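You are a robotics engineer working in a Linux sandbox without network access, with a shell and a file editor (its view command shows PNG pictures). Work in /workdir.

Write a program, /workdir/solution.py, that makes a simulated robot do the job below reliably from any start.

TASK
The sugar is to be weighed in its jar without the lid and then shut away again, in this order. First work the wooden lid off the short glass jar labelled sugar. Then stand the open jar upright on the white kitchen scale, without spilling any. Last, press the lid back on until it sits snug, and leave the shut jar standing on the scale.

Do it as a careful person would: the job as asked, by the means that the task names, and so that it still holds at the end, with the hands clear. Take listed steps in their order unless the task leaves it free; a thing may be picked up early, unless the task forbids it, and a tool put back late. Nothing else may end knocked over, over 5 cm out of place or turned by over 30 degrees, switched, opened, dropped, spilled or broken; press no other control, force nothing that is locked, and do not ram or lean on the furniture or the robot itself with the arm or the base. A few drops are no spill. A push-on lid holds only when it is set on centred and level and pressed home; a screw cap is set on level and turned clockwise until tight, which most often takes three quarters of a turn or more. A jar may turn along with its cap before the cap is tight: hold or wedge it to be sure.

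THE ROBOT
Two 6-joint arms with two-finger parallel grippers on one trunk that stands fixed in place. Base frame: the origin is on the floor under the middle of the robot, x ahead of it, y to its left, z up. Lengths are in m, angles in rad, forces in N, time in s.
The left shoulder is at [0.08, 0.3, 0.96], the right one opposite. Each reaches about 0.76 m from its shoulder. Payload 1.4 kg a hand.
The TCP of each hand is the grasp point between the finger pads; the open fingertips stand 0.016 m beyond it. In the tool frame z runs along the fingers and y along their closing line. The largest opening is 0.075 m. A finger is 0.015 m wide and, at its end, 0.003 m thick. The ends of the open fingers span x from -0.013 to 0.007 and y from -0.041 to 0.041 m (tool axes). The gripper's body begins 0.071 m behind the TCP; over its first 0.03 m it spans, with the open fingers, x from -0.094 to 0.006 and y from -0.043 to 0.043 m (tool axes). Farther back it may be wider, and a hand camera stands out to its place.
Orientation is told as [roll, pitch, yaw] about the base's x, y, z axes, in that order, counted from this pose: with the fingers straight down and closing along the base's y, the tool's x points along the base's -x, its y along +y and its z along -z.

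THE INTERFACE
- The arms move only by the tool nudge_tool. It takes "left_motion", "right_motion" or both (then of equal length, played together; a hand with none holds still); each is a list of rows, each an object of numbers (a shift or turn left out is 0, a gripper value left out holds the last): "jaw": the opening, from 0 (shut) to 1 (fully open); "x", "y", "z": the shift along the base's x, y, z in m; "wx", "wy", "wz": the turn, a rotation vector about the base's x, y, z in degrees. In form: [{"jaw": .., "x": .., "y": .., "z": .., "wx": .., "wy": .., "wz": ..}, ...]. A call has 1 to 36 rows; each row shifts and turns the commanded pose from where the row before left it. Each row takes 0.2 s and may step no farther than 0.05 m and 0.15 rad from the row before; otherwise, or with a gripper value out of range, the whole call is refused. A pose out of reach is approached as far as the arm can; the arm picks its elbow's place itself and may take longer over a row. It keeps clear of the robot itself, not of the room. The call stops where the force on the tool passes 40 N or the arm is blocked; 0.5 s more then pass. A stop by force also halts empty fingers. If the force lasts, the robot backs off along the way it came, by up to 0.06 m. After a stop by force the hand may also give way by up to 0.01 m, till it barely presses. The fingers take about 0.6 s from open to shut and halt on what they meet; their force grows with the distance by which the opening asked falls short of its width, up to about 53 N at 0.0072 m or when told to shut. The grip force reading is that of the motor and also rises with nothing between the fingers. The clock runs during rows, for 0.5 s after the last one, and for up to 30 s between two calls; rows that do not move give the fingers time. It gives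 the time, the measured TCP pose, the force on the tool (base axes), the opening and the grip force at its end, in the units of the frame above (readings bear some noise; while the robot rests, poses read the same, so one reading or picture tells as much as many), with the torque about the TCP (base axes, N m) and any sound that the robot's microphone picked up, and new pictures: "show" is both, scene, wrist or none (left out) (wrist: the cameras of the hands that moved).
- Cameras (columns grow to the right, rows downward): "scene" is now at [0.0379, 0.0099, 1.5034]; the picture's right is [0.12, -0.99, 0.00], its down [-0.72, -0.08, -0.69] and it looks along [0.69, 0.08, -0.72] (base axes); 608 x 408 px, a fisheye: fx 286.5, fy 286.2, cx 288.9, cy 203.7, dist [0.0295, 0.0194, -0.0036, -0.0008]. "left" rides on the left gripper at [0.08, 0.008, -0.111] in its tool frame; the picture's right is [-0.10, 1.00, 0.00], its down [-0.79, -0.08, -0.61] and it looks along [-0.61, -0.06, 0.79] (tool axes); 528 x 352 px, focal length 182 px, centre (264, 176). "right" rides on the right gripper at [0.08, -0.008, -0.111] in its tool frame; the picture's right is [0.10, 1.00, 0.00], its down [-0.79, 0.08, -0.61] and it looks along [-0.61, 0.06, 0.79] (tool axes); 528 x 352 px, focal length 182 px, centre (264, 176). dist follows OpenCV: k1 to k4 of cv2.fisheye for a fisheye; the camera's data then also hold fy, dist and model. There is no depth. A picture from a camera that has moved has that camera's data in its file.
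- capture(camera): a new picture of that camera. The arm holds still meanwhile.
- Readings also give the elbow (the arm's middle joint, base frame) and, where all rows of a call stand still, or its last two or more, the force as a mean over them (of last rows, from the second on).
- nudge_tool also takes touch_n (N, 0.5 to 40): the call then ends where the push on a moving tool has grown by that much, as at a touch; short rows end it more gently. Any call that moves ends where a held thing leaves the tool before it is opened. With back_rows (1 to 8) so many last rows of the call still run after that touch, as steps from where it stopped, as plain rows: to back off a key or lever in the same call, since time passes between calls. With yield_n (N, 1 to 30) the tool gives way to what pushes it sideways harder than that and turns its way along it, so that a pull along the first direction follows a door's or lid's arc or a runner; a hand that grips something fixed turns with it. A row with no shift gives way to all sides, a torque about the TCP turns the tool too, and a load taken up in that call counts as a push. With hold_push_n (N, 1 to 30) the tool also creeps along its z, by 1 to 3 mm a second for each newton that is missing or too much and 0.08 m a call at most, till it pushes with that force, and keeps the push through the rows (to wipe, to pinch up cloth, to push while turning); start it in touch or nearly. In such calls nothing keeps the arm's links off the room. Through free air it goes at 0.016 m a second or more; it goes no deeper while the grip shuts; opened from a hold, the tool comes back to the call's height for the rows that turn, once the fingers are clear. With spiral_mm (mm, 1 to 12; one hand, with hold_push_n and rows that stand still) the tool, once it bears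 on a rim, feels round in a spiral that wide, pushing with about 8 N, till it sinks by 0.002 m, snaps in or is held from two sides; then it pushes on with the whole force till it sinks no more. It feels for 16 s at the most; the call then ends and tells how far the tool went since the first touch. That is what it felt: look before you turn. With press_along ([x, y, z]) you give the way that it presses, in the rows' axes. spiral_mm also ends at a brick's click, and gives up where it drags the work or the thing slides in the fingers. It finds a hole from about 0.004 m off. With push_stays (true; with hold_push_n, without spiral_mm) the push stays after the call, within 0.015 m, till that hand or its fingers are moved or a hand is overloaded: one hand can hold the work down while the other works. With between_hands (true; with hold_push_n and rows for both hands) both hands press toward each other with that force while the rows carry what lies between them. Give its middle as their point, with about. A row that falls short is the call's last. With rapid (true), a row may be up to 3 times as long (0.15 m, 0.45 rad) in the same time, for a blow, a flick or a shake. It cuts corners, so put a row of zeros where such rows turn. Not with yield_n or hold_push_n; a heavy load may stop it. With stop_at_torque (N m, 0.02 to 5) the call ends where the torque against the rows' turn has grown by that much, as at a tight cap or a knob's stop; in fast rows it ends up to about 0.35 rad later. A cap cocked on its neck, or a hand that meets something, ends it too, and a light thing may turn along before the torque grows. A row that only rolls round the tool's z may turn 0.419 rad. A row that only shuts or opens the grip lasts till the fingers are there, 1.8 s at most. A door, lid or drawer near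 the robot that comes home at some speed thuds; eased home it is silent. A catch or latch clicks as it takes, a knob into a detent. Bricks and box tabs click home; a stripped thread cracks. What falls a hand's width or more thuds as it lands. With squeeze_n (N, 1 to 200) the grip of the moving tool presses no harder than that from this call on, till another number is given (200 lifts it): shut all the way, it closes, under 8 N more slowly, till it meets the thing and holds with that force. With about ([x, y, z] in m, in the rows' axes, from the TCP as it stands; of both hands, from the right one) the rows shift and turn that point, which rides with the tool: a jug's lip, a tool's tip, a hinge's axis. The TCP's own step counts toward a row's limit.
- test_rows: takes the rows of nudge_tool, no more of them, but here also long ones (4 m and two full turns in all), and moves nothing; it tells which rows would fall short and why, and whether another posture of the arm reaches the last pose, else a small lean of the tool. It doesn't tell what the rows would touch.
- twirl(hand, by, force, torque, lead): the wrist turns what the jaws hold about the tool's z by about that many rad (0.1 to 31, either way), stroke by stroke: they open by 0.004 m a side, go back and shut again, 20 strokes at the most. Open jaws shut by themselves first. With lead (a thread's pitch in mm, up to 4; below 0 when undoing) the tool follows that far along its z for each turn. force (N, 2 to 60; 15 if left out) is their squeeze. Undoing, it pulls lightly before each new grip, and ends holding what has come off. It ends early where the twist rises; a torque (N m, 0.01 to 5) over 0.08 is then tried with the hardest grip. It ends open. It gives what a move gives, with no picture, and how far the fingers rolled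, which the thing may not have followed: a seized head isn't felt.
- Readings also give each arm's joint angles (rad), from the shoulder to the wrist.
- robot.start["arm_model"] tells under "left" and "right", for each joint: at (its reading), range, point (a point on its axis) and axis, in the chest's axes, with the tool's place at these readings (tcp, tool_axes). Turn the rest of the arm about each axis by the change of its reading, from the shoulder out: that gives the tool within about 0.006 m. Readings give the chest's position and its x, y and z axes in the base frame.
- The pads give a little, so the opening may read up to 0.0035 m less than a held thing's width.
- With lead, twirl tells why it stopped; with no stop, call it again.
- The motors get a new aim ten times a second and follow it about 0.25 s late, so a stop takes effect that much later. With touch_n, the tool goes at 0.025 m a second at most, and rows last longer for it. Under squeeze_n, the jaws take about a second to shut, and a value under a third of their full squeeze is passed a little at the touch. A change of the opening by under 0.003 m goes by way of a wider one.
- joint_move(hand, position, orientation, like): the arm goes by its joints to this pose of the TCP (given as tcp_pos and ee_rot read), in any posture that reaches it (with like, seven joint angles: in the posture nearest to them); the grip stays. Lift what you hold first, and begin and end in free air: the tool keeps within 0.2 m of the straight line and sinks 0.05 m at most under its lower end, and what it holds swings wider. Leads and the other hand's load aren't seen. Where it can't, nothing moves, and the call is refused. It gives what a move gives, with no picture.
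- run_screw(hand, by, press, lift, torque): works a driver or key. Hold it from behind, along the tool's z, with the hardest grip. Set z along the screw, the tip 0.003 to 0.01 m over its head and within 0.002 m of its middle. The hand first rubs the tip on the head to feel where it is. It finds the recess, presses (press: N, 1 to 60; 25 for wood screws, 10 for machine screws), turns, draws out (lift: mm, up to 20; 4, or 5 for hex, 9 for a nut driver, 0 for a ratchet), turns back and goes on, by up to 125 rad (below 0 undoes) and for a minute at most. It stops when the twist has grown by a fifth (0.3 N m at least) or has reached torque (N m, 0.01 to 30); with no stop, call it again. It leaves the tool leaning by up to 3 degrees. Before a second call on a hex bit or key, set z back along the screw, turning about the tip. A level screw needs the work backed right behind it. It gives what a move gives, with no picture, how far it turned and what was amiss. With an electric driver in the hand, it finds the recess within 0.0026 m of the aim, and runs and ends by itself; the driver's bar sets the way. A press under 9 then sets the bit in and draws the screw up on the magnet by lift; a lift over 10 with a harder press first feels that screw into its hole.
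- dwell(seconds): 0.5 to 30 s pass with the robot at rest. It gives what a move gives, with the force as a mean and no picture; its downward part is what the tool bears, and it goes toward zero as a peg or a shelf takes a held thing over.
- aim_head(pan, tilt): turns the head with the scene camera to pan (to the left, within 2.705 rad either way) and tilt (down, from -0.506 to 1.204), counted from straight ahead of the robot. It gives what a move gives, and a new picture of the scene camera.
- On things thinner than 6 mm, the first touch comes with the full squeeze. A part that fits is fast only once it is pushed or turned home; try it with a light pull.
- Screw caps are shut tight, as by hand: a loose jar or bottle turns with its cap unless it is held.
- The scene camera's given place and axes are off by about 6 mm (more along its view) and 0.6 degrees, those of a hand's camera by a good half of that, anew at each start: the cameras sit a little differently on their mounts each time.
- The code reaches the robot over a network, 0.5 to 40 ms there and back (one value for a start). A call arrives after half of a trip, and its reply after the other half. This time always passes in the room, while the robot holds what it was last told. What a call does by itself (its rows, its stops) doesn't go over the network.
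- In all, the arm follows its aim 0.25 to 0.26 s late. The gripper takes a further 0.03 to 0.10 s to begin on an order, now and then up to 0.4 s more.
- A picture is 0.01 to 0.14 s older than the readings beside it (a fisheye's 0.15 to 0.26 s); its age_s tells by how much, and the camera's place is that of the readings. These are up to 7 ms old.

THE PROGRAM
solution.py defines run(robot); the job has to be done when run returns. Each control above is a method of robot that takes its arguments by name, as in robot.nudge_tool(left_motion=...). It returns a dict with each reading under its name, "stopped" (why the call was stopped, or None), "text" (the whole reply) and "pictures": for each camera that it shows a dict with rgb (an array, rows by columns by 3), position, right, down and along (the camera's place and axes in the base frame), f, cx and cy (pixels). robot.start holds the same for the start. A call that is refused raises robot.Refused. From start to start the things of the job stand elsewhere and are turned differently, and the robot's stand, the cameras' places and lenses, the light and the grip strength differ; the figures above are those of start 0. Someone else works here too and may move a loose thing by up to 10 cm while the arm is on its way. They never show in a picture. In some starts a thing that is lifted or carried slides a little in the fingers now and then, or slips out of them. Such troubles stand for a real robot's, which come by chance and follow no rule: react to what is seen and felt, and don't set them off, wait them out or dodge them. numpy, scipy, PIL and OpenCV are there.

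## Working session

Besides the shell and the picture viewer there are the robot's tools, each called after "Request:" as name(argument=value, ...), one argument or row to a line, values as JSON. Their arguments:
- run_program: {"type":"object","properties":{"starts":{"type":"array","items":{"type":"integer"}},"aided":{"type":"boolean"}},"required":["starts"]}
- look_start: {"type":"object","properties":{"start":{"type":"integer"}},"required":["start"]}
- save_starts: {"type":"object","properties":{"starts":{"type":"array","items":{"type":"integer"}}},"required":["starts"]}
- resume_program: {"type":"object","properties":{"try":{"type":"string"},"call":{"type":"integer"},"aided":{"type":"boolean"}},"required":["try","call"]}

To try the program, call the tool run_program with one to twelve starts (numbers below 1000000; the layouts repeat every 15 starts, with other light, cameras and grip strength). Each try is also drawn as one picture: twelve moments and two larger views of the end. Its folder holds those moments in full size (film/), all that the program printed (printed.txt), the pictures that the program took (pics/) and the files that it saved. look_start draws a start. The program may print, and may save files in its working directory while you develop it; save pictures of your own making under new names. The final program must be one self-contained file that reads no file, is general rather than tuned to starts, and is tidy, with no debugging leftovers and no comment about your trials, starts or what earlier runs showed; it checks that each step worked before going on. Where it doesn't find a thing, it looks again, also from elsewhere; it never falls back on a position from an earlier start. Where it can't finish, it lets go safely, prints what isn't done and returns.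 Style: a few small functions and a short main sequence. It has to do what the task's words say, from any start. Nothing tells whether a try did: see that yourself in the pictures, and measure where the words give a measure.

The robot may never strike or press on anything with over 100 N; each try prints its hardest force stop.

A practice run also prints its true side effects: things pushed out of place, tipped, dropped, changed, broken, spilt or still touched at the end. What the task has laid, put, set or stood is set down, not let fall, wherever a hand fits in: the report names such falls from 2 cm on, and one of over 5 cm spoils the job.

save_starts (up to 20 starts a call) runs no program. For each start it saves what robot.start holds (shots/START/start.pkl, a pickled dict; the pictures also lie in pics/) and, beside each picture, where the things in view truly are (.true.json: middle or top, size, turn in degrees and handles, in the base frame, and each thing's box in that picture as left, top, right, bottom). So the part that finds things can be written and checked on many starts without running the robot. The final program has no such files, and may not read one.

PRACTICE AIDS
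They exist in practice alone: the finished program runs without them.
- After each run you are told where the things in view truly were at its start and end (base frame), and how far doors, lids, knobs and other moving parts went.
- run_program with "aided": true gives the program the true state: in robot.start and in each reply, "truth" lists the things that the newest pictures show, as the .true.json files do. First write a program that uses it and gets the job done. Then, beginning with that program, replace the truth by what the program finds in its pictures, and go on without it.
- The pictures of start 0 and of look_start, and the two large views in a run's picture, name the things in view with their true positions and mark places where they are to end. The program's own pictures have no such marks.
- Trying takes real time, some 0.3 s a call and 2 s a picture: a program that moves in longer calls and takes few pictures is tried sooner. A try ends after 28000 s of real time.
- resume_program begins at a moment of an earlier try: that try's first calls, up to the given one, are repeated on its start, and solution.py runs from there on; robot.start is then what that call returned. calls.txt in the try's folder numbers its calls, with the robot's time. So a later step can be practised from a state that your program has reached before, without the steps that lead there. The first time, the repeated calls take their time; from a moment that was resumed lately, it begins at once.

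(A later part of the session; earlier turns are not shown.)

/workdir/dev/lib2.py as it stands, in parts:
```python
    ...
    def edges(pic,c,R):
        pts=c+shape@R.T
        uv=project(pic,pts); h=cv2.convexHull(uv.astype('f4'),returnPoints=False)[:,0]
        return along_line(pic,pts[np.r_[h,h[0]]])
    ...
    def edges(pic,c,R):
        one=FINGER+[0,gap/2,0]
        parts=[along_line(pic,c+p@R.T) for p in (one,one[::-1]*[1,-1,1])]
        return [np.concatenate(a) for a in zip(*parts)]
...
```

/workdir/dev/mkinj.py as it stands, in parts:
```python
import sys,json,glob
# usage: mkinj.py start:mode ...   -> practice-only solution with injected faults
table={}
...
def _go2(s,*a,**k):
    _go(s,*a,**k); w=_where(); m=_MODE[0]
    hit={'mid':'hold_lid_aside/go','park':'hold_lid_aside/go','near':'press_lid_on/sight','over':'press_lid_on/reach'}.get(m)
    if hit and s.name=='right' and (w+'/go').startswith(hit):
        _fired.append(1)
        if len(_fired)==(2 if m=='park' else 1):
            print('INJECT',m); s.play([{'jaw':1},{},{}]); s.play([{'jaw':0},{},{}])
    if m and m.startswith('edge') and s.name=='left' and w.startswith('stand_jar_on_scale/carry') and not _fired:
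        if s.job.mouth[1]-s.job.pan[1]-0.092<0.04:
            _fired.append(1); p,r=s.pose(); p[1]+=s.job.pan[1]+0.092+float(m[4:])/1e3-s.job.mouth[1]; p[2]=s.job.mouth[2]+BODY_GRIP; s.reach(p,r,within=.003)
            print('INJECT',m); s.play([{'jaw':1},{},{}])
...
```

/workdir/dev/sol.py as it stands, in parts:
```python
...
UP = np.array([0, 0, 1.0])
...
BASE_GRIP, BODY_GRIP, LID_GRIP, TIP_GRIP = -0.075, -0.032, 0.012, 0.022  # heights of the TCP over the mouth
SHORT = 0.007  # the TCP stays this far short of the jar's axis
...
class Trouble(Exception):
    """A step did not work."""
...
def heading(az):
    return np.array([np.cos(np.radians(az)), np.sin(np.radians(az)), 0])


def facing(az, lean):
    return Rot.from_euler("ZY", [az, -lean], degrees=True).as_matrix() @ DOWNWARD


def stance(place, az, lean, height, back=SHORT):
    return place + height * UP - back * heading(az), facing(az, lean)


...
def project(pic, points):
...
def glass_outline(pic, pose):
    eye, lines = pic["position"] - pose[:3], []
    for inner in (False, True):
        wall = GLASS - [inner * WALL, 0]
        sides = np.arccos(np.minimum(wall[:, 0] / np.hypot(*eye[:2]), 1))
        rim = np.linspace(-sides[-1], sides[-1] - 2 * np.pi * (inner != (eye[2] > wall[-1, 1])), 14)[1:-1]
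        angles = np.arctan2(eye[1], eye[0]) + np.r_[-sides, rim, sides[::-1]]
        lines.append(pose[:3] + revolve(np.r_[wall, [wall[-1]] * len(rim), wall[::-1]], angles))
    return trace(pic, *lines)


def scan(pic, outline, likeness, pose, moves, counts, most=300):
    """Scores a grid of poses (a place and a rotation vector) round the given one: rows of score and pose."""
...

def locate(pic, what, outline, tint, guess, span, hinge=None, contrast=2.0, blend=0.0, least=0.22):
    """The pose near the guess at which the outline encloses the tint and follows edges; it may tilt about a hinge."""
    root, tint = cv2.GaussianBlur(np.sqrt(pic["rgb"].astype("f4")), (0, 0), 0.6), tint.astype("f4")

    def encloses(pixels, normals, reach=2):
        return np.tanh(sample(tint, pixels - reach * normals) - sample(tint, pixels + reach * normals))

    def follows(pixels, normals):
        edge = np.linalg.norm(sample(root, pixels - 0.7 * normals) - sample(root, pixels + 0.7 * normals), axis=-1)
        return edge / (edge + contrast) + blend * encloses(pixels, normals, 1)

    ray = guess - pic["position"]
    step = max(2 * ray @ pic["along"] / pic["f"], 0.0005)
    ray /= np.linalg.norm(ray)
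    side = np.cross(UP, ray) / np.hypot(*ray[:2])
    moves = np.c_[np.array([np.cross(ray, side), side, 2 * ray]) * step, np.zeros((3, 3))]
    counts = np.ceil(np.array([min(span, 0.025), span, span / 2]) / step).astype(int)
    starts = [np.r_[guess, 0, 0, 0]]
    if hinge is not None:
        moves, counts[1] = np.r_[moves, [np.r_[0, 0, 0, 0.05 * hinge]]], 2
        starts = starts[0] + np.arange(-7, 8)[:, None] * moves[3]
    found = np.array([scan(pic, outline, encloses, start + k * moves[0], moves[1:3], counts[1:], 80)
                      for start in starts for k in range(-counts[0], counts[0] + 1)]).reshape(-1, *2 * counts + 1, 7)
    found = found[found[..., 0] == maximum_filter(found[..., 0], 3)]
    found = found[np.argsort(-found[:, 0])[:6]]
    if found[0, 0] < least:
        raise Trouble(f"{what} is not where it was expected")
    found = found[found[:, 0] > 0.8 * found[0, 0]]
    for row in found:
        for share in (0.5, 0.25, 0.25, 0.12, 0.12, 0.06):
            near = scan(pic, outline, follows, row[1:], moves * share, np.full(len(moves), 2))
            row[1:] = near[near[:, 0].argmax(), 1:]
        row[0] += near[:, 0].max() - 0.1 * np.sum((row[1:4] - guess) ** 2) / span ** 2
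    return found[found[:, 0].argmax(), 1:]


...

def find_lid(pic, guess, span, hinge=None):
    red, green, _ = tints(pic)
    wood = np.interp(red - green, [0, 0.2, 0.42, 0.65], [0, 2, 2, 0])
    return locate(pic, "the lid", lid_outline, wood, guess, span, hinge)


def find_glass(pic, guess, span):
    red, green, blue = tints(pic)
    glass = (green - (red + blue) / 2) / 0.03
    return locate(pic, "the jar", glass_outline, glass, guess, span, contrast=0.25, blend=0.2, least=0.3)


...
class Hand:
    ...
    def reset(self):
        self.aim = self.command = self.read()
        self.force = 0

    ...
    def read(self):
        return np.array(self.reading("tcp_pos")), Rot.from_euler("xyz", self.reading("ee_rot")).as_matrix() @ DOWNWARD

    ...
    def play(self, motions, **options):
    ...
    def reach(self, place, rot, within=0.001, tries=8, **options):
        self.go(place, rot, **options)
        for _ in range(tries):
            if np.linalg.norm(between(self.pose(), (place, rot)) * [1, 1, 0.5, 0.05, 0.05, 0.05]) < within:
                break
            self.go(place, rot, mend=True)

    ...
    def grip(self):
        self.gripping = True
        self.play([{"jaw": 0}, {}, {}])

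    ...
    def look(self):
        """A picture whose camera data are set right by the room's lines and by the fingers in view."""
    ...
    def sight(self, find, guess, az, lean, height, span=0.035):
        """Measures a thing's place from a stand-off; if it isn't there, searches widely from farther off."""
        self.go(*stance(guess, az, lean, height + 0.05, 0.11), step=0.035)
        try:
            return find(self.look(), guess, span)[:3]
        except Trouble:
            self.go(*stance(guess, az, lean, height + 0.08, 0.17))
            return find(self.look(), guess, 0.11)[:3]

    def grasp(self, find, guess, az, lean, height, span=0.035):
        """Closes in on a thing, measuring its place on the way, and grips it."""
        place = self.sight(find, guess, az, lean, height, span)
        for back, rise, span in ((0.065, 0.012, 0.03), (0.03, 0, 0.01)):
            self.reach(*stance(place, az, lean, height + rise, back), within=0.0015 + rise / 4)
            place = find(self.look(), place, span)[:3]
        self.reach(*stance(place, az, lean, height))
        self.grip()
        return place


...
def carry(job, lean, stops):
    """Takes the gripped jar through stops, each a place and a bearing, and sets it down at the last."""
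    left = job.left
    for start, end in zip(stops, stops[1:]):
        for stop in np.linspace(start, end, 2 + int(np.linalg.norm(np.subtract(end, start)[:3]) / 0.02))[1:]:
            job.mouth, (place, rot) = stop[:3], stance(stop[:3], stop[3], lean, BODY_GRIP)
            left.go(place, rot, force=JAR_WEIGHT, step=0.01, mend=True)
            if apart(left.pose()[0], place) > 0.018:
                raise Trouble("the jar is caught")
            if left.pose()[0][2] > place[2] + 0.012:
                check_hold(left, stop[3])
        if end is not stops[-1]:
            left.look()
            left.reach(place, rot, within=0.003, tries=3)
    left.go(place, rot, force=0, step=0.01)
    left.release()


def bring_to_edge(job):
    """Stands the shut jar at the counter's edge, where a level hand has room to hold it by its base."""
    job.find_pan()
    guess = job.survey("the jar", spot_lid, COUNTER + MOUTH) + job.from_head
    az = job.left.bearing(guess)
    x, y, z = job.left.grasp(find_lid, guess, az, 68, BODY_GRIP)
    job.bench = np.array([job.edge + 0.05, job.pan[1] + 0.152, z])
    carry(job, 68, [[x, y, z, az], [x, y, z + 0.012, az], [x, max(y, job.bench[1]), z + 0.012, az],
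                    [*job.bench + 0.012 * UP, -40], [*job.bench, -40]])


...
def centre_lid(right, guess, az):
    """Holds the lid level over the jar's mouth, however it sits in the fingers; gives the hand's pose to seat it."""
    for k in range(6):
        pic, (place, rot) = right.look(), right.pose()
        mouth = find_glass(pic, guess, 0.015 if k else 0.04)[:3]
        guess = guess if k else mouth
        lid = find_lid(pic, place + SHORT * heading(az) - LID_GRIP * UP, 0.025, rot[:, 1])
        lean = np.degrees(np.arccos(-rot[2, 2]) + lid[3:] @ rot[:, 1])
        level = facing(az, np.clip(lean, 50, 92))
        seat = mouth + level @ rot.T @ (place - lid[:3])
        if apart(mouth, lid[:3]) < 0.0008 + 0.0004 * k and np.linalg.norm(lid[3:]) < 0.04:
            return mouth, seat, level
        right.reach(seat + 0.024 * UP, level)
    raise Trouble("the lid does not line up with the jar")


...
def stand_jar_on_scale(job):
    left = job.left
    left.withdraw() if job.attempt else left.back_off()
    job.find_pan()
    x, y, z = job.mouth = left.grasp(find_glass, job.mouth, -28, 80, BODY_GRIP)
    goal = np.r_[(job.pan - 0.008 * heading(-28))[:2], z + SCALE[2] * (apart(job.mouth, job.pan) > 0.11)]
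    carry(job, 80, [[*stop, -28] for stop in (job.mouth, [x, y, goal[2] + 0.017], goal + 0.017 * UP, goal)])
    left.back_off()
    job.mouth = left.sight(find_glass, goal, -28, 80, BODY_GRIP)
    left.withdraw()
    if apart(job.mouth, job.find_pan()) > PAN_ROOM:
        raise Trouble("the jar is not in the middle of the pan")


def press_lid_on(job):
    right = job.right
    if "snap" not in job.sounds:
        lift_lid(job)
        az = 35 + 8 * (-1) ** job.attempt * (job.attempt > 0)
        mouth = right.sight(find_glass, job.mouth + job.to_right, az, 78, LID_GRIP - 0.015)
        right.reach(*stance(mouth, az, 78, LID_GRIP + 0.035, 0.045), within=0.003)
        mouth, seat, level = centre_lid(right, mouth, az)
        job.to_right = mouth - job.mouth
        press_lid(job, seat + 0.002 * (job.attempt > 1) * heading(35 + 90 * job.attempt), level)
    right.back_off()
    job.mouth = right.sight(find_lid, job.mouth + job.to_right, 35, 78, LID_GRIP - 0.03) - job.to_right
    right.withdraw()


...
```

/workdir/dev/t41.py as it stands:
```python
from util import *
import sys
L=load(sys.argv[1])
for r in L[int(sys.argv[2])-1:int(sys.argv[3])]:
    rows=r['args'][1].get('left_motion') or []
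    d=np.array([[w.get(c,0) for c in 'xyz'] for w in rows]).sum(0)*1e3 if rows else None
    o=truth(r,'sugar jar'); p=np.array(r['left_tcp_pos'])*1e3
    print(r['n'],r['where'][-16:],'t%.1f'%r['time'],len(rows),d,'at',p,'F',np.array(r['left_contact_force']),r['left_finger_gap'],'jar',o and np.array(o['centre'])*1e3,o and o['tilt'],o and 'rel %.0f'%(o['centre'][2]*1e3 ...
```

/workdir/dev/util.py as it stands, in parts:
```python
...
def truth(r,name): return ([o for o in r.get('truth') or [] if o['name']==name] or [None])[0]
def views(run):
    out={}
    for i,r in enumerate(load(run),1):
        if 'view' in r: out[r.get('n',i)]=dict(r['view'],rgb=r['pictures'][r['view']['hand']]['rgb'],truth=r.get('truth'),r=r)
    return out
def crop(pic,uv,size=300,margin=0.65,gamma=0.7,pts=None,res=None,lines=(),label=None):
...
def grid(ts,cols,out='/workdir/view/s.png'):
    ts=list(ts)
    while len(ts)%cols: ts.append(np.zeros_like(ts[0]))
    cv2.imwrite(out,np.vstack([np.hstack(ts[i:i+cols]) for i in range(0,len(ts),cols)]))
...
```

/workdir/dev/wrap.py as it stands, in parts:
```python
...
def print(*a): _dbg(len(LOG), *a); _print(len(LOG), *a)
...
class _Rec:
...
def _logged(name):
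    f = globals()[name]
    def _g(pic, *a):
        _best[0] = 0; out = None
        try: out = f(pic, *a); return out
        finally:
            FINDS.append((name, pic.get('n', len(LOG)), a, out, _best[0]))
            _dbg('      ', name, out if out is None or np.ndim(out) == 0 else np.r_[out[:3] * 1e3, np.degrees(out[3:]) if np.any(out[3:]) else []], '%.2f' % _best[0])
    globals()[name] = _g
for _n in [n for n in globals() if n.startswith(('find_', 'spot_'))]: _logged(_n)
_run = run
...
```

View /workdir/view/s.png

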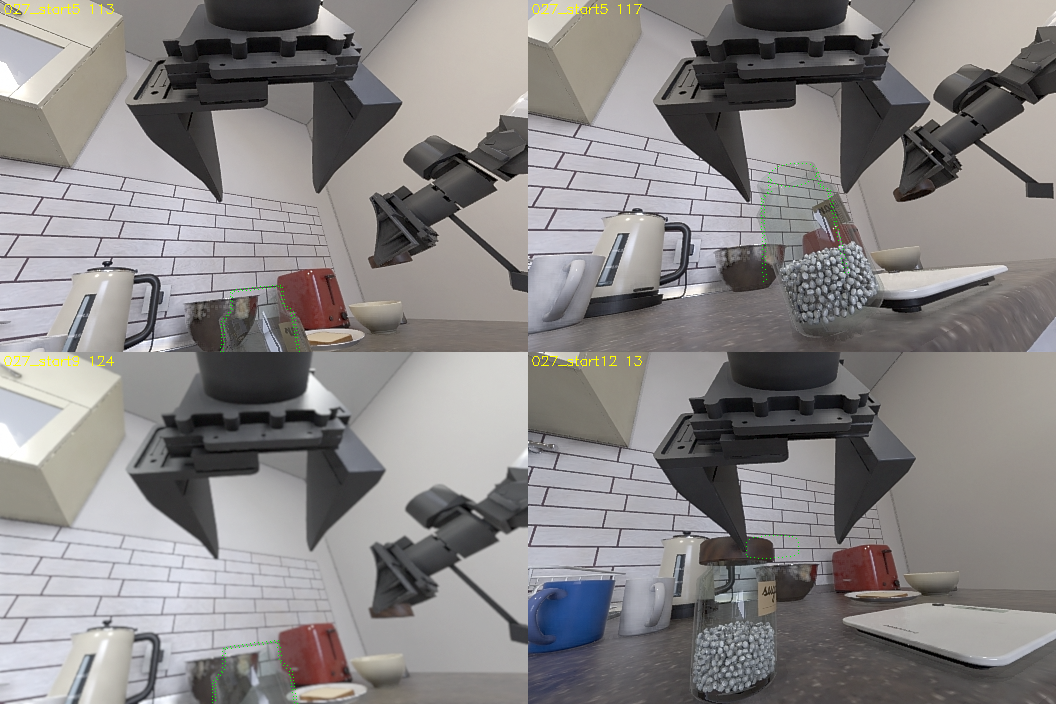

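```bash
cd /workdir/dev; python - <<'EOF'
s=open('sol.py').read()
def rep(a,b):
    global s
    assert s.count(a)==1,(s.count(a),a); s=s.replace(a,b)
rep("""def stance(place, az, lean, height, back=SHORT):
    return place + height * UP - back * heading(az), facing(az, lean)
""","""def stance(place, az, lean, height, back=SHORT, tilt=(0, 0, 0)):
    turn = Rot.from_rotvec(tilt).as_matrix()
    return place + turn @ (height * UP - back * heading(az)), turn @ facing(az, lean)
""")
rep("""    eye, lines = pic["position"] - pose[:3], []
""","""    turn = Rot.from_rotvec(pose[3:]).as_matrix()
    eye, lines = (pic["position"] - pose[:3]) @ turn, []
""")
rep("""np.r_[wall, [wall[-1]] * len(rim), wall[::-1]], angles))""","""np.r_[wall, [wall[-1]] * len(rim), wall[::-1]], angles) @ turn.T)""")
rep("""def locate(pic, what, outline, tint, guess, span, hinge=None, contrast=2.0, blend=0.0, least=0.22):
    \"\"\"The pose near the guess at which the outline encloses the tint and follows edges; it may tilt about a hinge.\"\"\"
""","""def locate(pic, what, outline, tint, guess, span, tilts=((0, 0, 0),), contrast=2.0, blend=0.0, least=0.22):
    \"\"\"The pose near the guess, and near one of the tilts, at which the outline encloses the tint and follows edges.\"\"\"
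""")
rep("""    counts = np.ceil(np.array([min(span, 0.025), span, span / 2]) / step).astype(int)
    starts = [np.r_[guess, 0, 0, 0]]
    if hinge is not None:
        moves, counts[1] = np.r_[moves, [np.r_[0, 0, 0, 0.05 * hinge]]], 2
        starts = starts[0] + np.arange(-7, 8)[:, None] * moves[3]
    found = np.array([scan(pic, outline, encloses, start + k * moves[0], moves[1:3], counts[1:], 80)
                      for start in starts for k in range(-counts[0], counts[0] + 1)]).reshape(-1, *2 * counts + 1, 7)
""","""    moves = np.r_[moves, np.insert(np.diff(tilts[:2], axis=0), [0, 0, 0], 0, axis=1)]
    counts = np.ceil(np.minimum(span, [0.025, 1, 1]) * [1, 1, 0.5] / step).astype(int)
    found = np.array([scan(pic, outline, encloses, np.r_[guess, tilt] + k * moves[0], moves[1:3], counts[1:], 80)
                      for tilt in tilts for k in range(-counts[0], counts[0] + 1)]).reshape(-1, *2 * counts + 1, 7)
""")
rep("""np.sum((row[1:4] - guess) ** 2) / span ** 2""","""np.sum((row[1:4] - guess) ** 2) / np.max(span) ** 2""")
rep("""def find_lid(pic, guess, span, hinge=None):""","""def find_lid(pic, guess, span, **options):""")
rep("""wood, guess, span, hinge)""","""wood, guess, span, **options)""")
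rep("""def find_glass(pic, guess, span):""","""def find_glass(pic, guess, span, least=0.3, **options):""")
rep("""contrast=0.25, blend=0.2, least=0.3)
""","""contrast=0.25, blend=0.2, least=least, **options)


def find_fallen_glass(pic, guess, span, **options):
    \"\"\"A jar that has slipped may lean on the side of the scale.\"\"\"
    return find_glass(pic, guess, span, tilts=np.outer(np.arange(5), [-0.11, 0, 0]), **options)
""")
rep("""        \"\"\"Measures a thing's place from a stand-off; if it isn't there, searches widely from farther off.\"\"\"""","""        \"\"\"Measures a thing's pose from a stand-off; if it isn't plainly there, searches widely from farther off.\"\"\"""")
rep("""            return find(self.look(), guess, span)[:3]
""","""            return find(self.look(), guess, span, least=0.45)
""")
rep("""            return find(self.look(), guess, 0.11)[:3]
""","""            return find(self.look(), guess, 0.11)
""")
rep("""        place = self.sight(find, guess, az, lean, height, span)
        for back, rise, span in ((0.065, 0.012, 0.03), (0.03, 0, 0.01)):
            self.reach(*stance(place, az, lean, height + rise, back), within=0.0015 + rise / 4)
            place = find(self.look(), place, span)[:3]
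        self.reach(*stance(place, az, lean, height))
        self.grip()
        return place
""","""        pose = self.sight(find, guess, az, lean, height, span)
        for back, rise, span in ((0.065, 0.012, 0.03), (0.03, 0, 0.01)):
            self.reach(*stance(pose[:3], az, lean, height + rise, back, pose[3:]), within=0.0015 + rise / 4)
            pose = find(self.look(), pose[:3], span)
        self.reach(*stance(pose[:3], az, lean, height, SHORT, pose[3:]))
        self.grip()
        return pose[:3]
""")
rep("""            job.mouth, (place, rot) = stop[:3], stance(stop[:3], stop[3], lean, BODY_GRIP)
""","""            job.mouth = np.r_[stop[:2], (stops[0][2] + stops[-1][2]) / 2]
            place, rot = stance(stop[:3], stop[3], lean, BODY_GRIP)
""")
rep("""    x, y, z = job.left.grasp(find_lid, guess, az, 68, BODY_GRIP)
""","""    guess = job.left.sight(find_lid, guess, az, 68, LID_GRIP)[:3]
    x, y, z = job.left.grasp(find_lid, guess, az, 68, BODY_GRIP)
""")
rep("""        lid = find_lid(pic, place + SHORT * heading(az) - LID_GRIP * UP, 0.025, rot[:, 1])
""","""        lid = find_lid(pic, place + SHORT * heading(az) - LID_GRIP * UP, [0.025, 0.003, 0.025],
                       tilts=np.outer(np.arange(-7, 8), 0.05 * rot[:, 1]))
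""")
rep("""    x, y, z = job.mouth = left.grasp(find_glass, job.mouth, -28, 80, BODY_GRIP)
""","""    find, span = (find_fallen_glass, 0.05) if job.attempt else (find_glass, 0.035)
    x, y, z = job.mouth = left.grasp(find, job.mouth, -28, 80, BODY_GRIP, span)
""")
rep("""left.sight(find_glass, goal, -28, 80, BODY_GRIP)
""","""left.sight(find_glass, goal, -28, 80, BODY_GRIP)[:3]
""")
rep("""az, 78, LID_GRIP - 0.015)
""","""az, 78, LID_GRIP - 0.015)[:3]
""")
rep("""78, LID_GRIP - 0.03) - job.to_right""","""78, LID_GRIP - 0.03)[:3] - job.to_right""")
open('sol.py','w').write(s)
s=open('wrap.py').read()
rep("def _g(pic, *a):","def _g(pic, *a, **kw):"); rep("out = f(pic, *a);","out = f(pic, *a, **kw);")
rep("if n.startswith(('find_', 'spot_'))]","if n.startswith(('find_', 'spot_')) and n != 'find_fallen_glass']")
open('wrap.py','w').write(s)
s=open('mkinj.py').read()
rep("print('INJECT',m); s.play([{'jaw':1},{},{}])\nHand","print('INJECT',m); s.gripping=False; s.play([{'jaw':1},{},{}]); s.reset(); raise Trouble('dropped')\nHand")
open('mkinj.py','w').write(s)
EOF
cat > t47.py <<'EOF'
import sol,time
from util import *
ts=[]
for run,ns in (('027_start5',(113,117,123)),('027_start9',(124,128,132,137,139,142)),('025_start28',(106,108,111))):
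    V=views(run)
    for n in ns:
        v=V[n]; o=truth(v,'sugar jar'); g=np.array(o['centre'])+[0,0.012 if o['tilt']>5 else 0,0.042]
        t=time.time(); out=sol.find_fallen_glass(v,g+[0.005,-0.02,0.005],0.05)
        print(run,n,'true',g*1e3,o['tilt'],'found',out[:3]*1e3,np.degrees(out[3:]),'%.1fs'%(time.time()-t))
        p=project(v,sol.glass_outline(v,out)[0]); ts.append(crop(v,p,260,0.8,pts=p[::3],label=f'{run} {n}'))
grid(ts,4)
EOF
python t47.py
```

```text
027_start5 113 true [588.  33. 984.] 18 found [596.5  32.1 983.6] [-18.5   0.    0. ] 3.8s
027_start5 117 true [588.  33. 984.] 18 found [597.7  32.  983.7] [-18.5   0.    0. ] 2.8s
027_start5 123 true [596.  34. 983.] 18 found [604.4  31.9 984.9] [-18.1   0.    0. ] 3.9s
027_start9 124 true [597.  87. 983.] 17 found [607.9  74.  991.2] [-2.4  0.   0. ] 2.7s
027_start9 128 true [597.  87. 983.] 17 found [599.2  85.2 983.3] [-17.   0.   0.] 1.4s
027_start9 132 true [602.  88. 983.] 17 found [605.8  85.3 984.2] [-18.9   0.    0. ] 2.6s
027_start9 137 true [593.  81. 976.] 0 found [595.5  78.6 981.9] [-0.4  0.   0. ] 1.7s
027_start9 139 true [593.  81. 976.] 0 found [597.8  77.1 980.5] [1.1 0.  0. ] 1.1s
027_start9 142 true [593.  81. 976.] 0 found [598.7  77.3 981.1] [0.4 0.  0. ] 1.7s
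025_start28 106 true [614.  39. 976.] 0 found [625.9  42.9 976.8] [0.4 0.  0. ] 2.8s
025_start28 108 true [614.  39. 976.] 0 found [627.3  41.3 977.8] [0.4 0.  0. ] 1.7s
025_start28 111 true [614.  39. 976.] 0 found [627.   41.3 977.3] [0. 0. 0.] 2.0s
```

View /workdir/view/s.png

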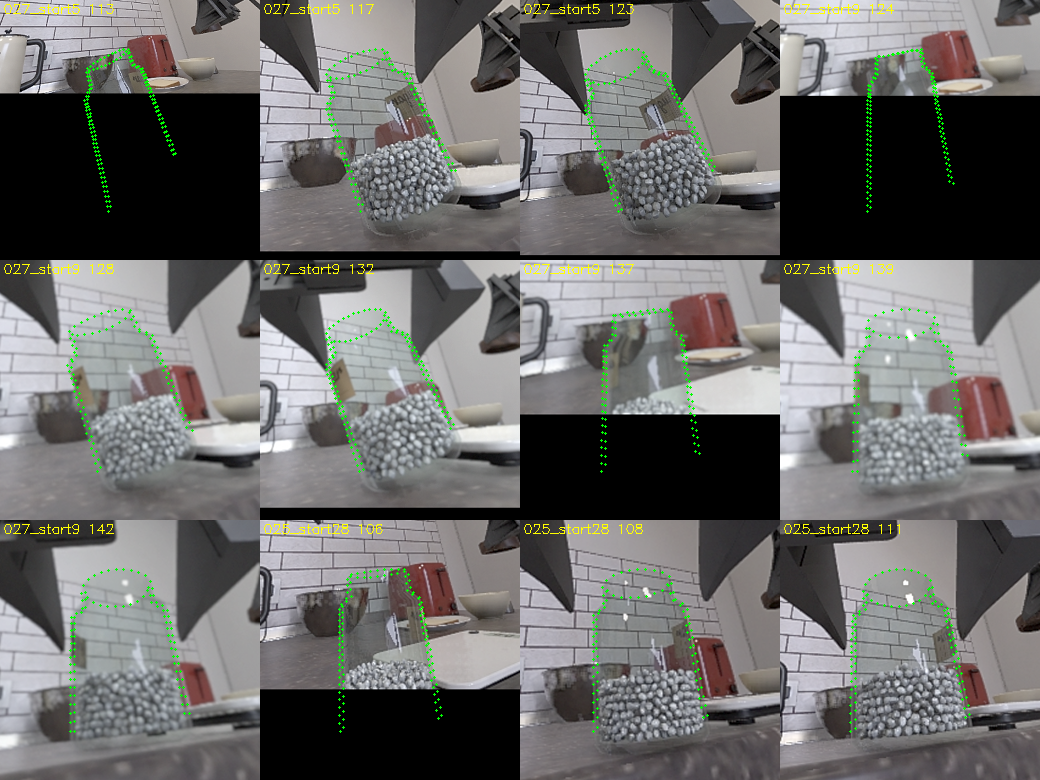

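```bash
cd /workdir/dev; python mkinj.py 5:edge10 9:edge25 3:edge2 4:edge18 12:move-60 6:move-20
```

```text
{(0.62, 0.2): 'edge10', (0.57, 0.24): 'edge25', (0.58, 0.25): 'edge2', (0.67, 0.11): 'edge18', (0.65, 0.14): 'move-60', (0.69, 0.12): 'move-20'}
```

Request:
run_program(
  starts=[5,9,3,4,12,6],
  aided=true,
)

```text
start 5: the program ran to its end; ended at 222 s after 196 calls; force stops 0; side effects: none; picture: runs/028_start5/film.png
truly, at the start (base frame, m): sugar jar middle [0.619, 0.2, 0.934], turned 13.0 degrees; kitchen scale pan top [0.63, -0.112, 0.898], turned 0.0 degrees; sugar jar lid middle [0.619, 0.2, 0.987], turned 13.0 degrees; kitchen scale middle [0.63, -0.13, 0.889], turned 0.0 degrees; kitchen scale tare button middle [0.685, -0.216, 0.899], slid to -0.0 (shut 0.0, open 0.002); cutlery drawer middle [0.748, 0.335, 0.743], slid to 0.0 (shut 0.0, open 0.4)
truly, at the end (base frame, m): sugar jar middle [0.624, -0.102, 0.952], turned -37.0 degrees; kitchen scale pan top [0.63, -0.112, 0.898], turned 0.0 degrees; sugar jar lid middle [0.624, -0.102, 1.005], turned -58.0 degrees; kitchen scale middle [0.63, -0.13, 0.889], turned 0.0 degrees
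truly, parts that move: kitchen scale tare button slides from 0 (shut) to 2 (open) mm: -0 at the start, -0 to -0 on the way, -0 at the end; cutlery drawer slides from 0 (shut) to 400 (open) mm: 0 at the start, 0 to 0 on the way, 0 at the end; kettle switch turns from 0 (shut) to 14 (open) degrees: 0 at the start, 0 to 0 on the way, 0 at the end; toaster browning dial turns from 0 (shut) to 250 (open) degrees: 100 at the start, 100 to 100 on the way, 100 at the end
120 INJECT edge10
121 stand_jar_on_scale: dropped
196 Done: the shut jar stands on the scale.

start 9: the program ran to its end; ended at 209 s after 183 calls; force stops 0; side effects: none; picture: runs/028_start9/film.png
truly, at the start (base frame, m): sugar jar middle [0.571, 0.242, 0.934], turned -156.0 degrees; kitchen scale pan top [0.63, -0.062, 0.898], turned 0.0 degrees; sugar jar lid middle [0.571, 0.242, 0.987], turned -156.0 degrees; kitchen scale tare button middle [0.685, -0.166, 0.899], slid to -0.0 (shut 0.0, open 0.002); kitchen scale middle [0.63, -0.08, 0.889], turned 0.0 degrees; cutlery drawer middle [0.748, 0.385, 0.743], slid to 0.0 (shut 0.0, open 0.4)
truly, at the end (base frame, m): sugar jar middle [0.63, -0.059, 0.952], turned 167.0 degrees; kitchen scale pan top [0.63, -0.062, 0.898], turned 0.0 degrees; sugar jar lid middle [0.63, -0.059, 1.005], turned 140.0 degrees; kitchen scale middle [0.63, -0.08, 0.889], turned 0.0 degrees
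truly, parts that move: kitchen scale tare button slides from 0 (shut) to 2 (open) mm: -0 at the start, -0 to -0 on the way, -0 at the end; cutlery drawer slides from 0 (shut) to 400 (open) mm: 0 at the start, 0 to 0 on the way, 0 at the end; kettle switch turns from 0 (shut) to 14 (open) degrees: 0 at the start, 0 to 0 on the way, 0 at the end; toaster browning dial turns from 0 (shut) to 250 (open) degrees: 100 at the start, 100 to 100 on the way, 100 at the end
106 INJECT edge25
107 stand_jar_on_scale: dropped
183 Done: the shut jar stands on the scale.

start 3: the program ran to its end; ended at 231 s after 200 calls; force stops 0; side effects: none; picture: runs/028_start3/film.png
truly, at the start (base frame, m): sugar jar middle [0.584, 0.248, 0.934], turned 156.0 degrees; kitchen scale pan top [0.63, -0.062, 0.898], turned 0.0 degrees; sugar jar lid middle [0.584, 0.248, 0.987], turned 156.0 degrees; kitchen scale tare button middle [0.685, -0.166, 0.899], slid to -0.0 (shut 0.0, open 0.002); kitchen scale middle [0.63, -0.08, 0.889], turned 0.0 degrees; cutlery drawer middle [0.748, 0.385, 0.743], slid to 0.0 (shut 0.0, open 0.4)
truly, at the end (base frame, m): sugar jar middle [0.618, -0.053, 0.952], turned 143.0 degrees; kitchen scale pan top [0.63, -0.062, 0.898], turned 0.0 degrees; sugar jar lid middle [0.618, -0.053, 1.005], turned 78.0 degrees; kitchen scale tare button middle [0.685, -0.166, 0.899], slid to -0.0 (shut 0.0, open 0.002); kitchen scale middle [0.63, -0.08, 0.889], turned 0.0 degrees
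truly, parts that move: kitchen scale tare button slides from 0 (shut) to 2 (open) mm: -0 at the start, -0 to -0 on the way, -0 at the end; cutlery drawer slides from 0 (shut) to 400 (open) mm: 0 at the start, 0 to 0 on the way, 0 at the end; toaster browning dial turns from 0 (shut) to 250 (open) degrees: 100 at the start, 100 to 100 on the way, 100 at the end
119 INJECT edge2
120 stand_jar_on_scale: dropped
136 stand_jar_on_scale: stopped in row 3 (left hand): the held thing left the tool; the commanded pose is now the measured one
200 Done: the shut jar stands on the scale.

start 4: the program ran to its end; ended at 224 s after 193 calls; force stops 0; side effects: none; picture: runs/028_start4/film.png
truly, at the start (base frame, m): sugar jar middle [0.673, 0.11, 0.934], turned -143.0 degrees; kitchen scale pan top [0.63, -0.062, 0.898], turned 0.0 degrees; kitchen scale tare button middle [0.685, -0.166, 0.899], slid to -0.0 (shut 0.0, open 0.002); kitchen scale middle [0.63, -0.08, 0.889], turned 0.0 degrees; sugar jar lid middle [0.673, 0.11, 0.987], turned -143.0 degrees; cutlery drawer middle [0.748, 0.385, 0.743], slid to 0.0 (shut 0.0, open 0.4)
truly, at the end (base frame, m): sugar jar middle [0.62, -0.051, 0.952], turned -168.0 degrees; kitchen scale pan top [0.63, -0.062, 0.898], turned 0.0 degrees; sugar jar lid middle [0.62, -0.051, 1.005], turned 162.0 degrees; kitchen scale tare button middle [0.685, -0.166, 0.899], slid to -0.0 (shut 0.0, open 0.002); kitchen scale middle [0.63, -0.08, 0.889], turned 0.0 degrees
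truly, parts that move: kitchen scale tare button slides from 0 (shut) to 2 (open) mm: -0 at the start, -0 to -0 on the way, -0 at the end; cutlery drawer slides from 0 (shut) to 400 (open) mm: 0 at the start, 0 to 0 on the way, 0 at the end; kettle switch turns from 0 (shut) to 14 (open) degrees: 0 at the start, 0 to 0 on the way, 0 at the end; toaster browning dial turns from 0 (shut) to 250 (open) degrees: 100 at the start, 100 to 100 on the way, 100 at the end
125 INJECT edge18
126 stand_jar_on_scale: dropped
193 Done: the shut jar stands on the scale.

start 12: the program ran to its end; ended at 187 s after 155 calls; force stops 0; side effects: none; picture: runs/028_start12/film.png
truly, at the start (base frame, m): sugar jar middle [0.646, 0.136, 0.934], turned -42.0 degrees; kitchen scale pan top [0.63, -0.112, 0.898], turned 0.0 degrees; kitchen scale middle [0.63, -0.13, 0.889], turned 0.0 degrees; sugar jar lid middle [0.646, 0.136, 0.987], turned -42.0 degrees; cutlery drawer middle [0.748, 0.335, 0.743], slid to 0.0 (shut 0.0, open 0.4)
truly, at the end (base frame, m): sugar jar middle [0.623, -0.109, 0.952], turned -64.0 degrees; kitchen scale pan top [0.63, -0.112, 0.898], turned 0.0 degrees; sugar jar lid middle [0.623, -0.109, 1.005], turned -99.0 degrees; kitchen scale tare button middle [0.685, -0.216, 0.899], slid to -0.0 (shut 0.0, open 0.002); kitchen scale middle [0.63, -0.13, 0.889], turned 0.0 degrees
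truly, parts that move: cutlery drawer slides from 0 (shut) to 400 (open) mm: 0 at the start, 0 to 0 on the way, 0 at the end; kettle switch turns from 0 (shut) to 14 (open) degrees: 0 at the start, 0 to 0 on the way, 0 at the end; kitchen scale tare button slides from 0 (shut) to 2 (open) mm: -0 at the start, -0 to -0 on the way, -0 at the end; toaster browning dial turns from 0 (shut) to 250 (open) degrees: 100 at the start, 100 to 100 on the way, 100 at the end
11 INJECT move-60
155 Done: the shut jar stands on the scale.

start 6: the program ran to its end; ended at 177 s after 152 calls; force stops 0; side effects: none; picture: runs/028_start6/film.png
truly, at the start (base frame, m): sugar jar middle [0.687, 0.116, 0.934], turned -26.0 degrees; kitchen scale pan top [0.58, -0.112, 0.898], turned 0.0 degrees; kitchen scale middle [0.58, -0.13, 0.889], turned 0.0 degrees; cutlery drawer middle [0.698, 0.335, 0.743], slid to 0.0 (shut 0.0, open 0.4); sugar jar lid middle [0.687, 0.116, 0.987], turned -26.0 degrees; slice of bread middle [0.834, -0.3, 0.893]; side plate middle [0.835, -0.3, 0.89], turned -90.0 degrees; left food cupboard door middle [0.513, -0.164, 0.475], turned to 0.0 degrees (shut 0.0, open 95.0); egg middle [0.791, -0.513, 0.908], turned 162.0 degrees
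truly, at the end (base frame, m): sugar jar middle [0.578, -0.108, 0.952], turned -51.0 degrees; kitchen scale pan top [0.58, -0.112, 0.898], turned 0.0 degrees; sugar jar lid middle [0.578, -0.108, 1.005], turned -86.0 degrees; kitchen scale tare button middle [0.635, -0.216, 0.899], slid to -0.0 (shut 0.0, open 0.002); kitchen scale middle [0.58, -0.13, 0.889], turned 0.0 degrees
truly, parts that move: cutlery drawer slides from 0 (shut) to 400 (open) mm: 0 at the start, 0 to 0 on the way, 0 at the end; left food cupboard door turns from 0 (shut) to 95 (open) degrees: 0 at the start, 0 to 0 on the way, 0 at the end; kettle switch turns from 0 (shut) to 14 (open) degrees: 0 at the start, 0 to 0 on the way, 0 at the end; kettle lid turns from 0 (shut) to 82 (open) degrees: -0 at the start, -0 to -0 on the way, -0 at the end; kitchen scale tare button slides from 0 (shut) to 2 (open) mm: -0 at the start, -0 to -0 on the way, -0 at the end; toaster browning dial turns from 0 (shut) to 250 (open) degrees: 100 at the start, 100 to 100 on the way, 100 at the end
10 INJECT move-20
152 Done: the shut jar stands on the scale.
```

```bash
cd /workdir/dev; sed -i 's/array(\[/[/g' /workdir/runs/028*/debug.txt; for s in 5 9 3 4; do echo == $s; awk '/INJECT/{p=1} p' /workdir/runs/028_start$s/debug.txt | grep -v "spot_\|INJ" | sed "s/turn \[[^]]*\]//; s/, ('lid'.*//; s/stand_jar_on_scale//" | cut -c1-150 | head -$([ $s = 3 ] && echo 20 || echo 10); done; python t41.py 028_start5 134 142
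```

```text
== 5
121 : dropped
126 /grasp/sight left t 138 [497.5  62.3 980. ] az -29 th 75.6 roll -0.4  gap 0.075 [('jar', [550.,  22., 977.]), 0)
       find_glass [560.2  17.2 978.3  -0.8   0.    0. ] 0.55
130 /grasp left t 143 [501.5  48.7 952.8] az -28 th 79.9 roll -0.5  gap 0.075 [('jar', [550.,  22., 977.]), 0)
       find_glass [558.6  18.5 978.6] 0.65
133 /grasp left t 146 [531.9  31.9 947.1] az -28 th 80.0 roll -0.3  gap 0.075 [('jar', [550.,  22., 977.]), 0)
       find_glass [558.3  19.3 978.3] 0.53
139 /carry left t 153 [554.3  21.7 981.7] az -28 th 79.8 roll 0.2  gap 0.0714 [('jar', [ 552.,   19., 1011.]), 0)
142 /carry/check_hold left t 155 [ 562.4    8.9 1000.3] az -28 th 82.5 roll 0.2  gap 0.0714 [('jar', [ 562.,    8., 1030.]), 3)
       find_glass [ 569.7    4.7 1035.4] 0.41
== 9
107 : dropped
112 /grasp/sight left t 124 [488.8 105.8 979.8] az -29 th 75.8 roll -0.2  gap 0.0749 [('jar', [562.,  69., 977.]), 0)
       find_glass [565.   65.6 978.6] 0.58
116 /grasp left t 129 [506.4  96.7 957.9] az -28 th 80.0 roll 0.4  gap 0.0749 [('jar', [562.,  69., 977.]), 0)
       find_glass [565.9  66.6 979.6   0.4   0.    0. ] 0.58
120 /grasp left t 133 [540.9  81.4 947.1] az -27 th 80.0 roll 0.3  gap 0.0749 [('jar', [563.,  69., 977.]), 0)
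       find_glass [565.9  65.  979.1] 0.55
129 /carry left t 142 [559.8  67.5 978.8] az -28 th 79.2 roll -0.6  gap 0.07 [('jar', [ 564.,   68., 1011.]), 0)
132 /carry/check_hold left t 145 [568.4  52.9 999.4] az -28 th 82.1 roll 0.6  gap 0.0694 [('jar', [ 572.,   53., 1025.]), 2)
       find_glass [ 577.    48.6 1031.4] 0.44
== 3
120 : dropped
125 /grasp/sight left t 133 [494.8 108.8 984.3] az -29 th 76.9 roll -0.8  gap 0.0749 [('jar', [565.,  62., 986.]), 24)
       find_glass [580.7  84.4 979.  -24.4   0.    0. ] 0.72
129 /grasp left t 138 [523.8 102.9 950.9] az -30 th 92.3 roll -21.3  gap 0.0749 [('jar', [565.,  62., 986.]), 24)
       find_glass [580.8  84.6 981.  -24.    0.    0. ] 0.53
132 /grasp left t 141 [555.5  85.  946.6] az -29 th 91.7 roll -20.6  gap 0.0749 [('jar', [565.,  62., 986.]), 24)
       find_glass [580.9  83.9 981.1 -23.6   0.    0. ] 0.48
   !! 136 /carry/go stopped in row 3 (left hand): the held thing left the tool; the commanded pose is now the measured one ['stopped in row 3 (left ha
136 : stopped in row 3 (left hand): the held thing left the tool; the commanded pose is now the measured one
143 /grasp/sight left t 157 [ 485.4  137.3 1010.9] az -27 th 80.3 roll 0.3  gap 0.0747 [('jar', [562.,  81., 977.]), 0)
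       find_glass [578.   84.  974.8] 0.59
145 /grasp left t 160 [518.5 116.4 952.2] az -28 th 79.2 roll 0.1  gap 0.0747 [('jar', [562.,  81., 977.]), 0)
       find_glass [577.7  83.9 975.3   0.4   0.    0. ] 0.63
148 /grasp left t 164 [551.6  98.4 942.1] az -28 th 79.7 roll 0.3  gap 0.0747 [('jar', [562.,  81., 977.]), 0)
       find_glass [577.3  84.5 974.4   0.4   0.    0. ] 0.58
154 /carry left t 171 [572.3  87.2 975.6] az -28 th 79.3 roll -0.1  gap 0.0712 [('jar', [ 562.,   79., 1009.]), 1)
157 /carry/check_hold left t 174 [577.2  70.6 992.7] az -28 th 81.6 roll 0.5  gap 0.0712 [('jar', [ 567.,   63., 1026.]), 2)
       find_glass [ 584.    66.2 1027.6] 0.42
165 /carry left t 181 [628.  -47.6 977.5] az -28 th 80.4 roll 0.3  gap 0.0712 [('jar', [ 617.,  -56., 1009.]), 0)
173 /sight left t 190 [ 540.3    0.4 1010.6] az -28 th 80.5 roll 0.0  gap 0.0749 [('jar', [615., -55., 995.]), 0)
== 4
126 : dropped
131 /grasp/sight left t 145 [489.3 114.  991.5] az -29 th 78.0 roll -0.6  gap 0.0749 [('jar', [553.,  68., 977.]), 0)
       find_glass [563.3  65.8 976.9   0.4   0.    0. ] 0.58
135 /grasp left t 150 [506.8  95.3 958.4] az -28 th 79.9 roll 0.4  gap 0.0749 [('jar', [553.,  68., 977.]), 0)
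       find_glass [562.5  67.9 976.6] 0.63
140 /grasp left t 154 [536.9  81.6 944.8] az -28 th 80.0 roll -0.0  gap 0.0749 [('jar', [553.,  68., 977.]), 0)
       find_glass [562.   68.6 976.5] 0.55
146 /carry left t 161 [557.5  71.1 977.7] az -28 th 79.8 roll -0.1  gap 0.0705 [('jar', [ 555.,   69., 1010.]), 0)
149 /carry/check_hold left t 164 [564.2  55.6 992.8] az -28 th 81.7 roll 0.3  gap 0.0705 [('jar', [ 563.,   54., 1025.]), 2)
       find_glass [ 570.6   52.2 1027.4] 0.37
134 e/grasp/reach/go t147.1 2 [ 20.  -10.1  -0.1] at [548.9  23.1 942. ] F [-3.9  1.1  1.6] 0.075 jar [551.  21. 934.] 0 rel -8 
135 e/grasp/reach/go t147.8 1 [ 1.5 -0.  -0.2] at [550.4  22.1 941.8] F [-2.3  0.6 -0.1] 0.075 jar [551.  21. 934.] 0 rel -8 
136 scale/grasp/grip t149.1 3 [0. 0. 0.] at [550.9  22.3 941.9] F [-2.1  2.4  0.6] 0.0714 jar [550.  20. 934.] 0 rel -8 
137 n_scale/carry/go t150.8 6 [ 8.7 -4.5 57.9] at [551.6  22.7 945.9] F [ 0.6 -1.1 -5.1] 0.0714 jar [550.  20. 936.] 1 rel -10 
138 n_scale/carry/go t152.2 4 [-1.2  0.4 30.9] at [553.1  22.2 978.4] F [ 0.3  0.5 -7.3] 0.0714 jar [552.  19. 968.] 0 rel -10 
139 scale/carry/look t152.9 1 [0. 0. 0.] at [553.1  22.2 978.3] F [-0.4  0.1 -6.9] 0.0714 jar [552.  19. 968.] 0 rel -10 
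140 e/carry/reach/go t153.7 1 [0.6 0.  1.2] at [553.2  22.2 978.8] F [ 2.  -1.4 -4.3] 0.0714 jar [552.  19. 969.] 0 rel -10 
141 n_scale/carry/go t154.6 2 [  6.8 -14.8  -0.8] at [561.2   9.5 996.7] F [-0.7  2.2 -3.1] 0.0714 jar [562.   8. 987.] 3 rel -10 
142 /check_hold/look t155.3 1 [0. 0. 0.] at [561.1   9.2 996.6] F [-3.5  2.4 -3.3] 0.0714 jar [562.   8. 987.] 3 rel -10 
```

```bash
cd /workdir/dev; python t41.py 028_start3 132 140; python t41.py 028_start5 119 124
```

```text
132 scale/grasp/look t140.7 1 [0. 0. 0.] at [550.6  80.2 937.9] F [-2.7  0.8  0.9] 0.0749 jar [565.  62. 943.] 24 rel 5 
133 e/grasp/reach/go t141.9 2 [ 19.9 -10.9   4.2] at [569.2  69.5 942.4] F [-3.7  2.1  0.6] 0.0749 jar [565.  62. 943.] 24 rel 1 
134 scale/grasp/grip t143.2 3 [0. 0. 0.] at [570.5  69.8 942.1] F [-4.1  1.6  1.4] 0.0716 jar [566.  63. 943.] 24 rel 1 
135 n_scale/carry/go t145.0 6 [ 3.8 11.  56.1] at [563.6  84.4 947.4] F [-0.8  0.9 -7.1] 0.0715 jar [560.  82. 943.] 1 rel -4 
136 n_scale/carry/go t146.8 3 [ 5.  -1.3 28.3] at [ 579.    79.1 1012.5] F [ 0.5  0.1 -0.7] 0.0 jar [562.  81. 934.] 0 rel -78 
137 ff/release/relax t147.5 1 [0. 0. 0.] at [ 579.    79.2 1012.6] F [ 0.6 -0.3  0.2] 0.0 jar [562.  81. 934.] 0 rel -79 
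138 back_off/release t149.1 3 [0. 0. 0.] at [ 579.1   79.5 1012.5] F [0.5 0.4 0.8] 0.0747 jar [562.  81. 934.] 0 rel -78 
139 draw/back_off/go t150.4 4 [-61.7  32.8  10. ] at [ 519.4  110.8 1020.2] F [ 5.1 -2.4  0.4] 0.0747 jar [562.  81. 934.] 0 rel -86 
140 cale/withdraw/go t152.9 10 [-165.5  249.6   45.5] at [ 350.8  359.9 1067.4] F [-4.7 -2.  -5.2] 0.0747 jar [562.  81. 934.] 0 rel -133 
119 e/carry/reach/go t127.0 1 [-2.   1.2 -7. ] at [597.   -4.8 959.3] F [0.2 1.5 3.7] 0.0704 jar [599.  -5. 953.] 2 rel -6 
120 e/carry/reach/go t127.7 1 [-1.9  1.4 -7.1] at [597.1  -4.7 958.8] F [-2.5  3.   5. ] 0.0704 jar [599.  -5. 953.] 2 rel -6 
121 r_on_scale/carry t129.1 3 [0. 0. 0.] at [597.6  -3.3 950.9] F [1.1 0.4 3.5] 0.075 jar [599.  -4. 950.] 8 rel -1 
122 draw/back_off/go t130.6 4 [-61.2  32.   10. ] at [528.2  31.1 923.3] F [-0.7  0.7 -2. ] 0.075 jar [550.  22. 934.] 0 rel 11 
123 cale/withdraw/go t133.5 12 [-182.4  327.6  107.7] at [ 343.5  354.4 1038.9] F [-3.6 -2.9 -4. ] 0.075 jar [550.  22. 934.] 0 rel -105 
124 /find_pan/survey t134.5 0 None at [ 343.6  354.5 1038.9] F [-2.9 -1.6 -3.3] 0.075 jar [550.  22. 934.] 0 rel -105 
```

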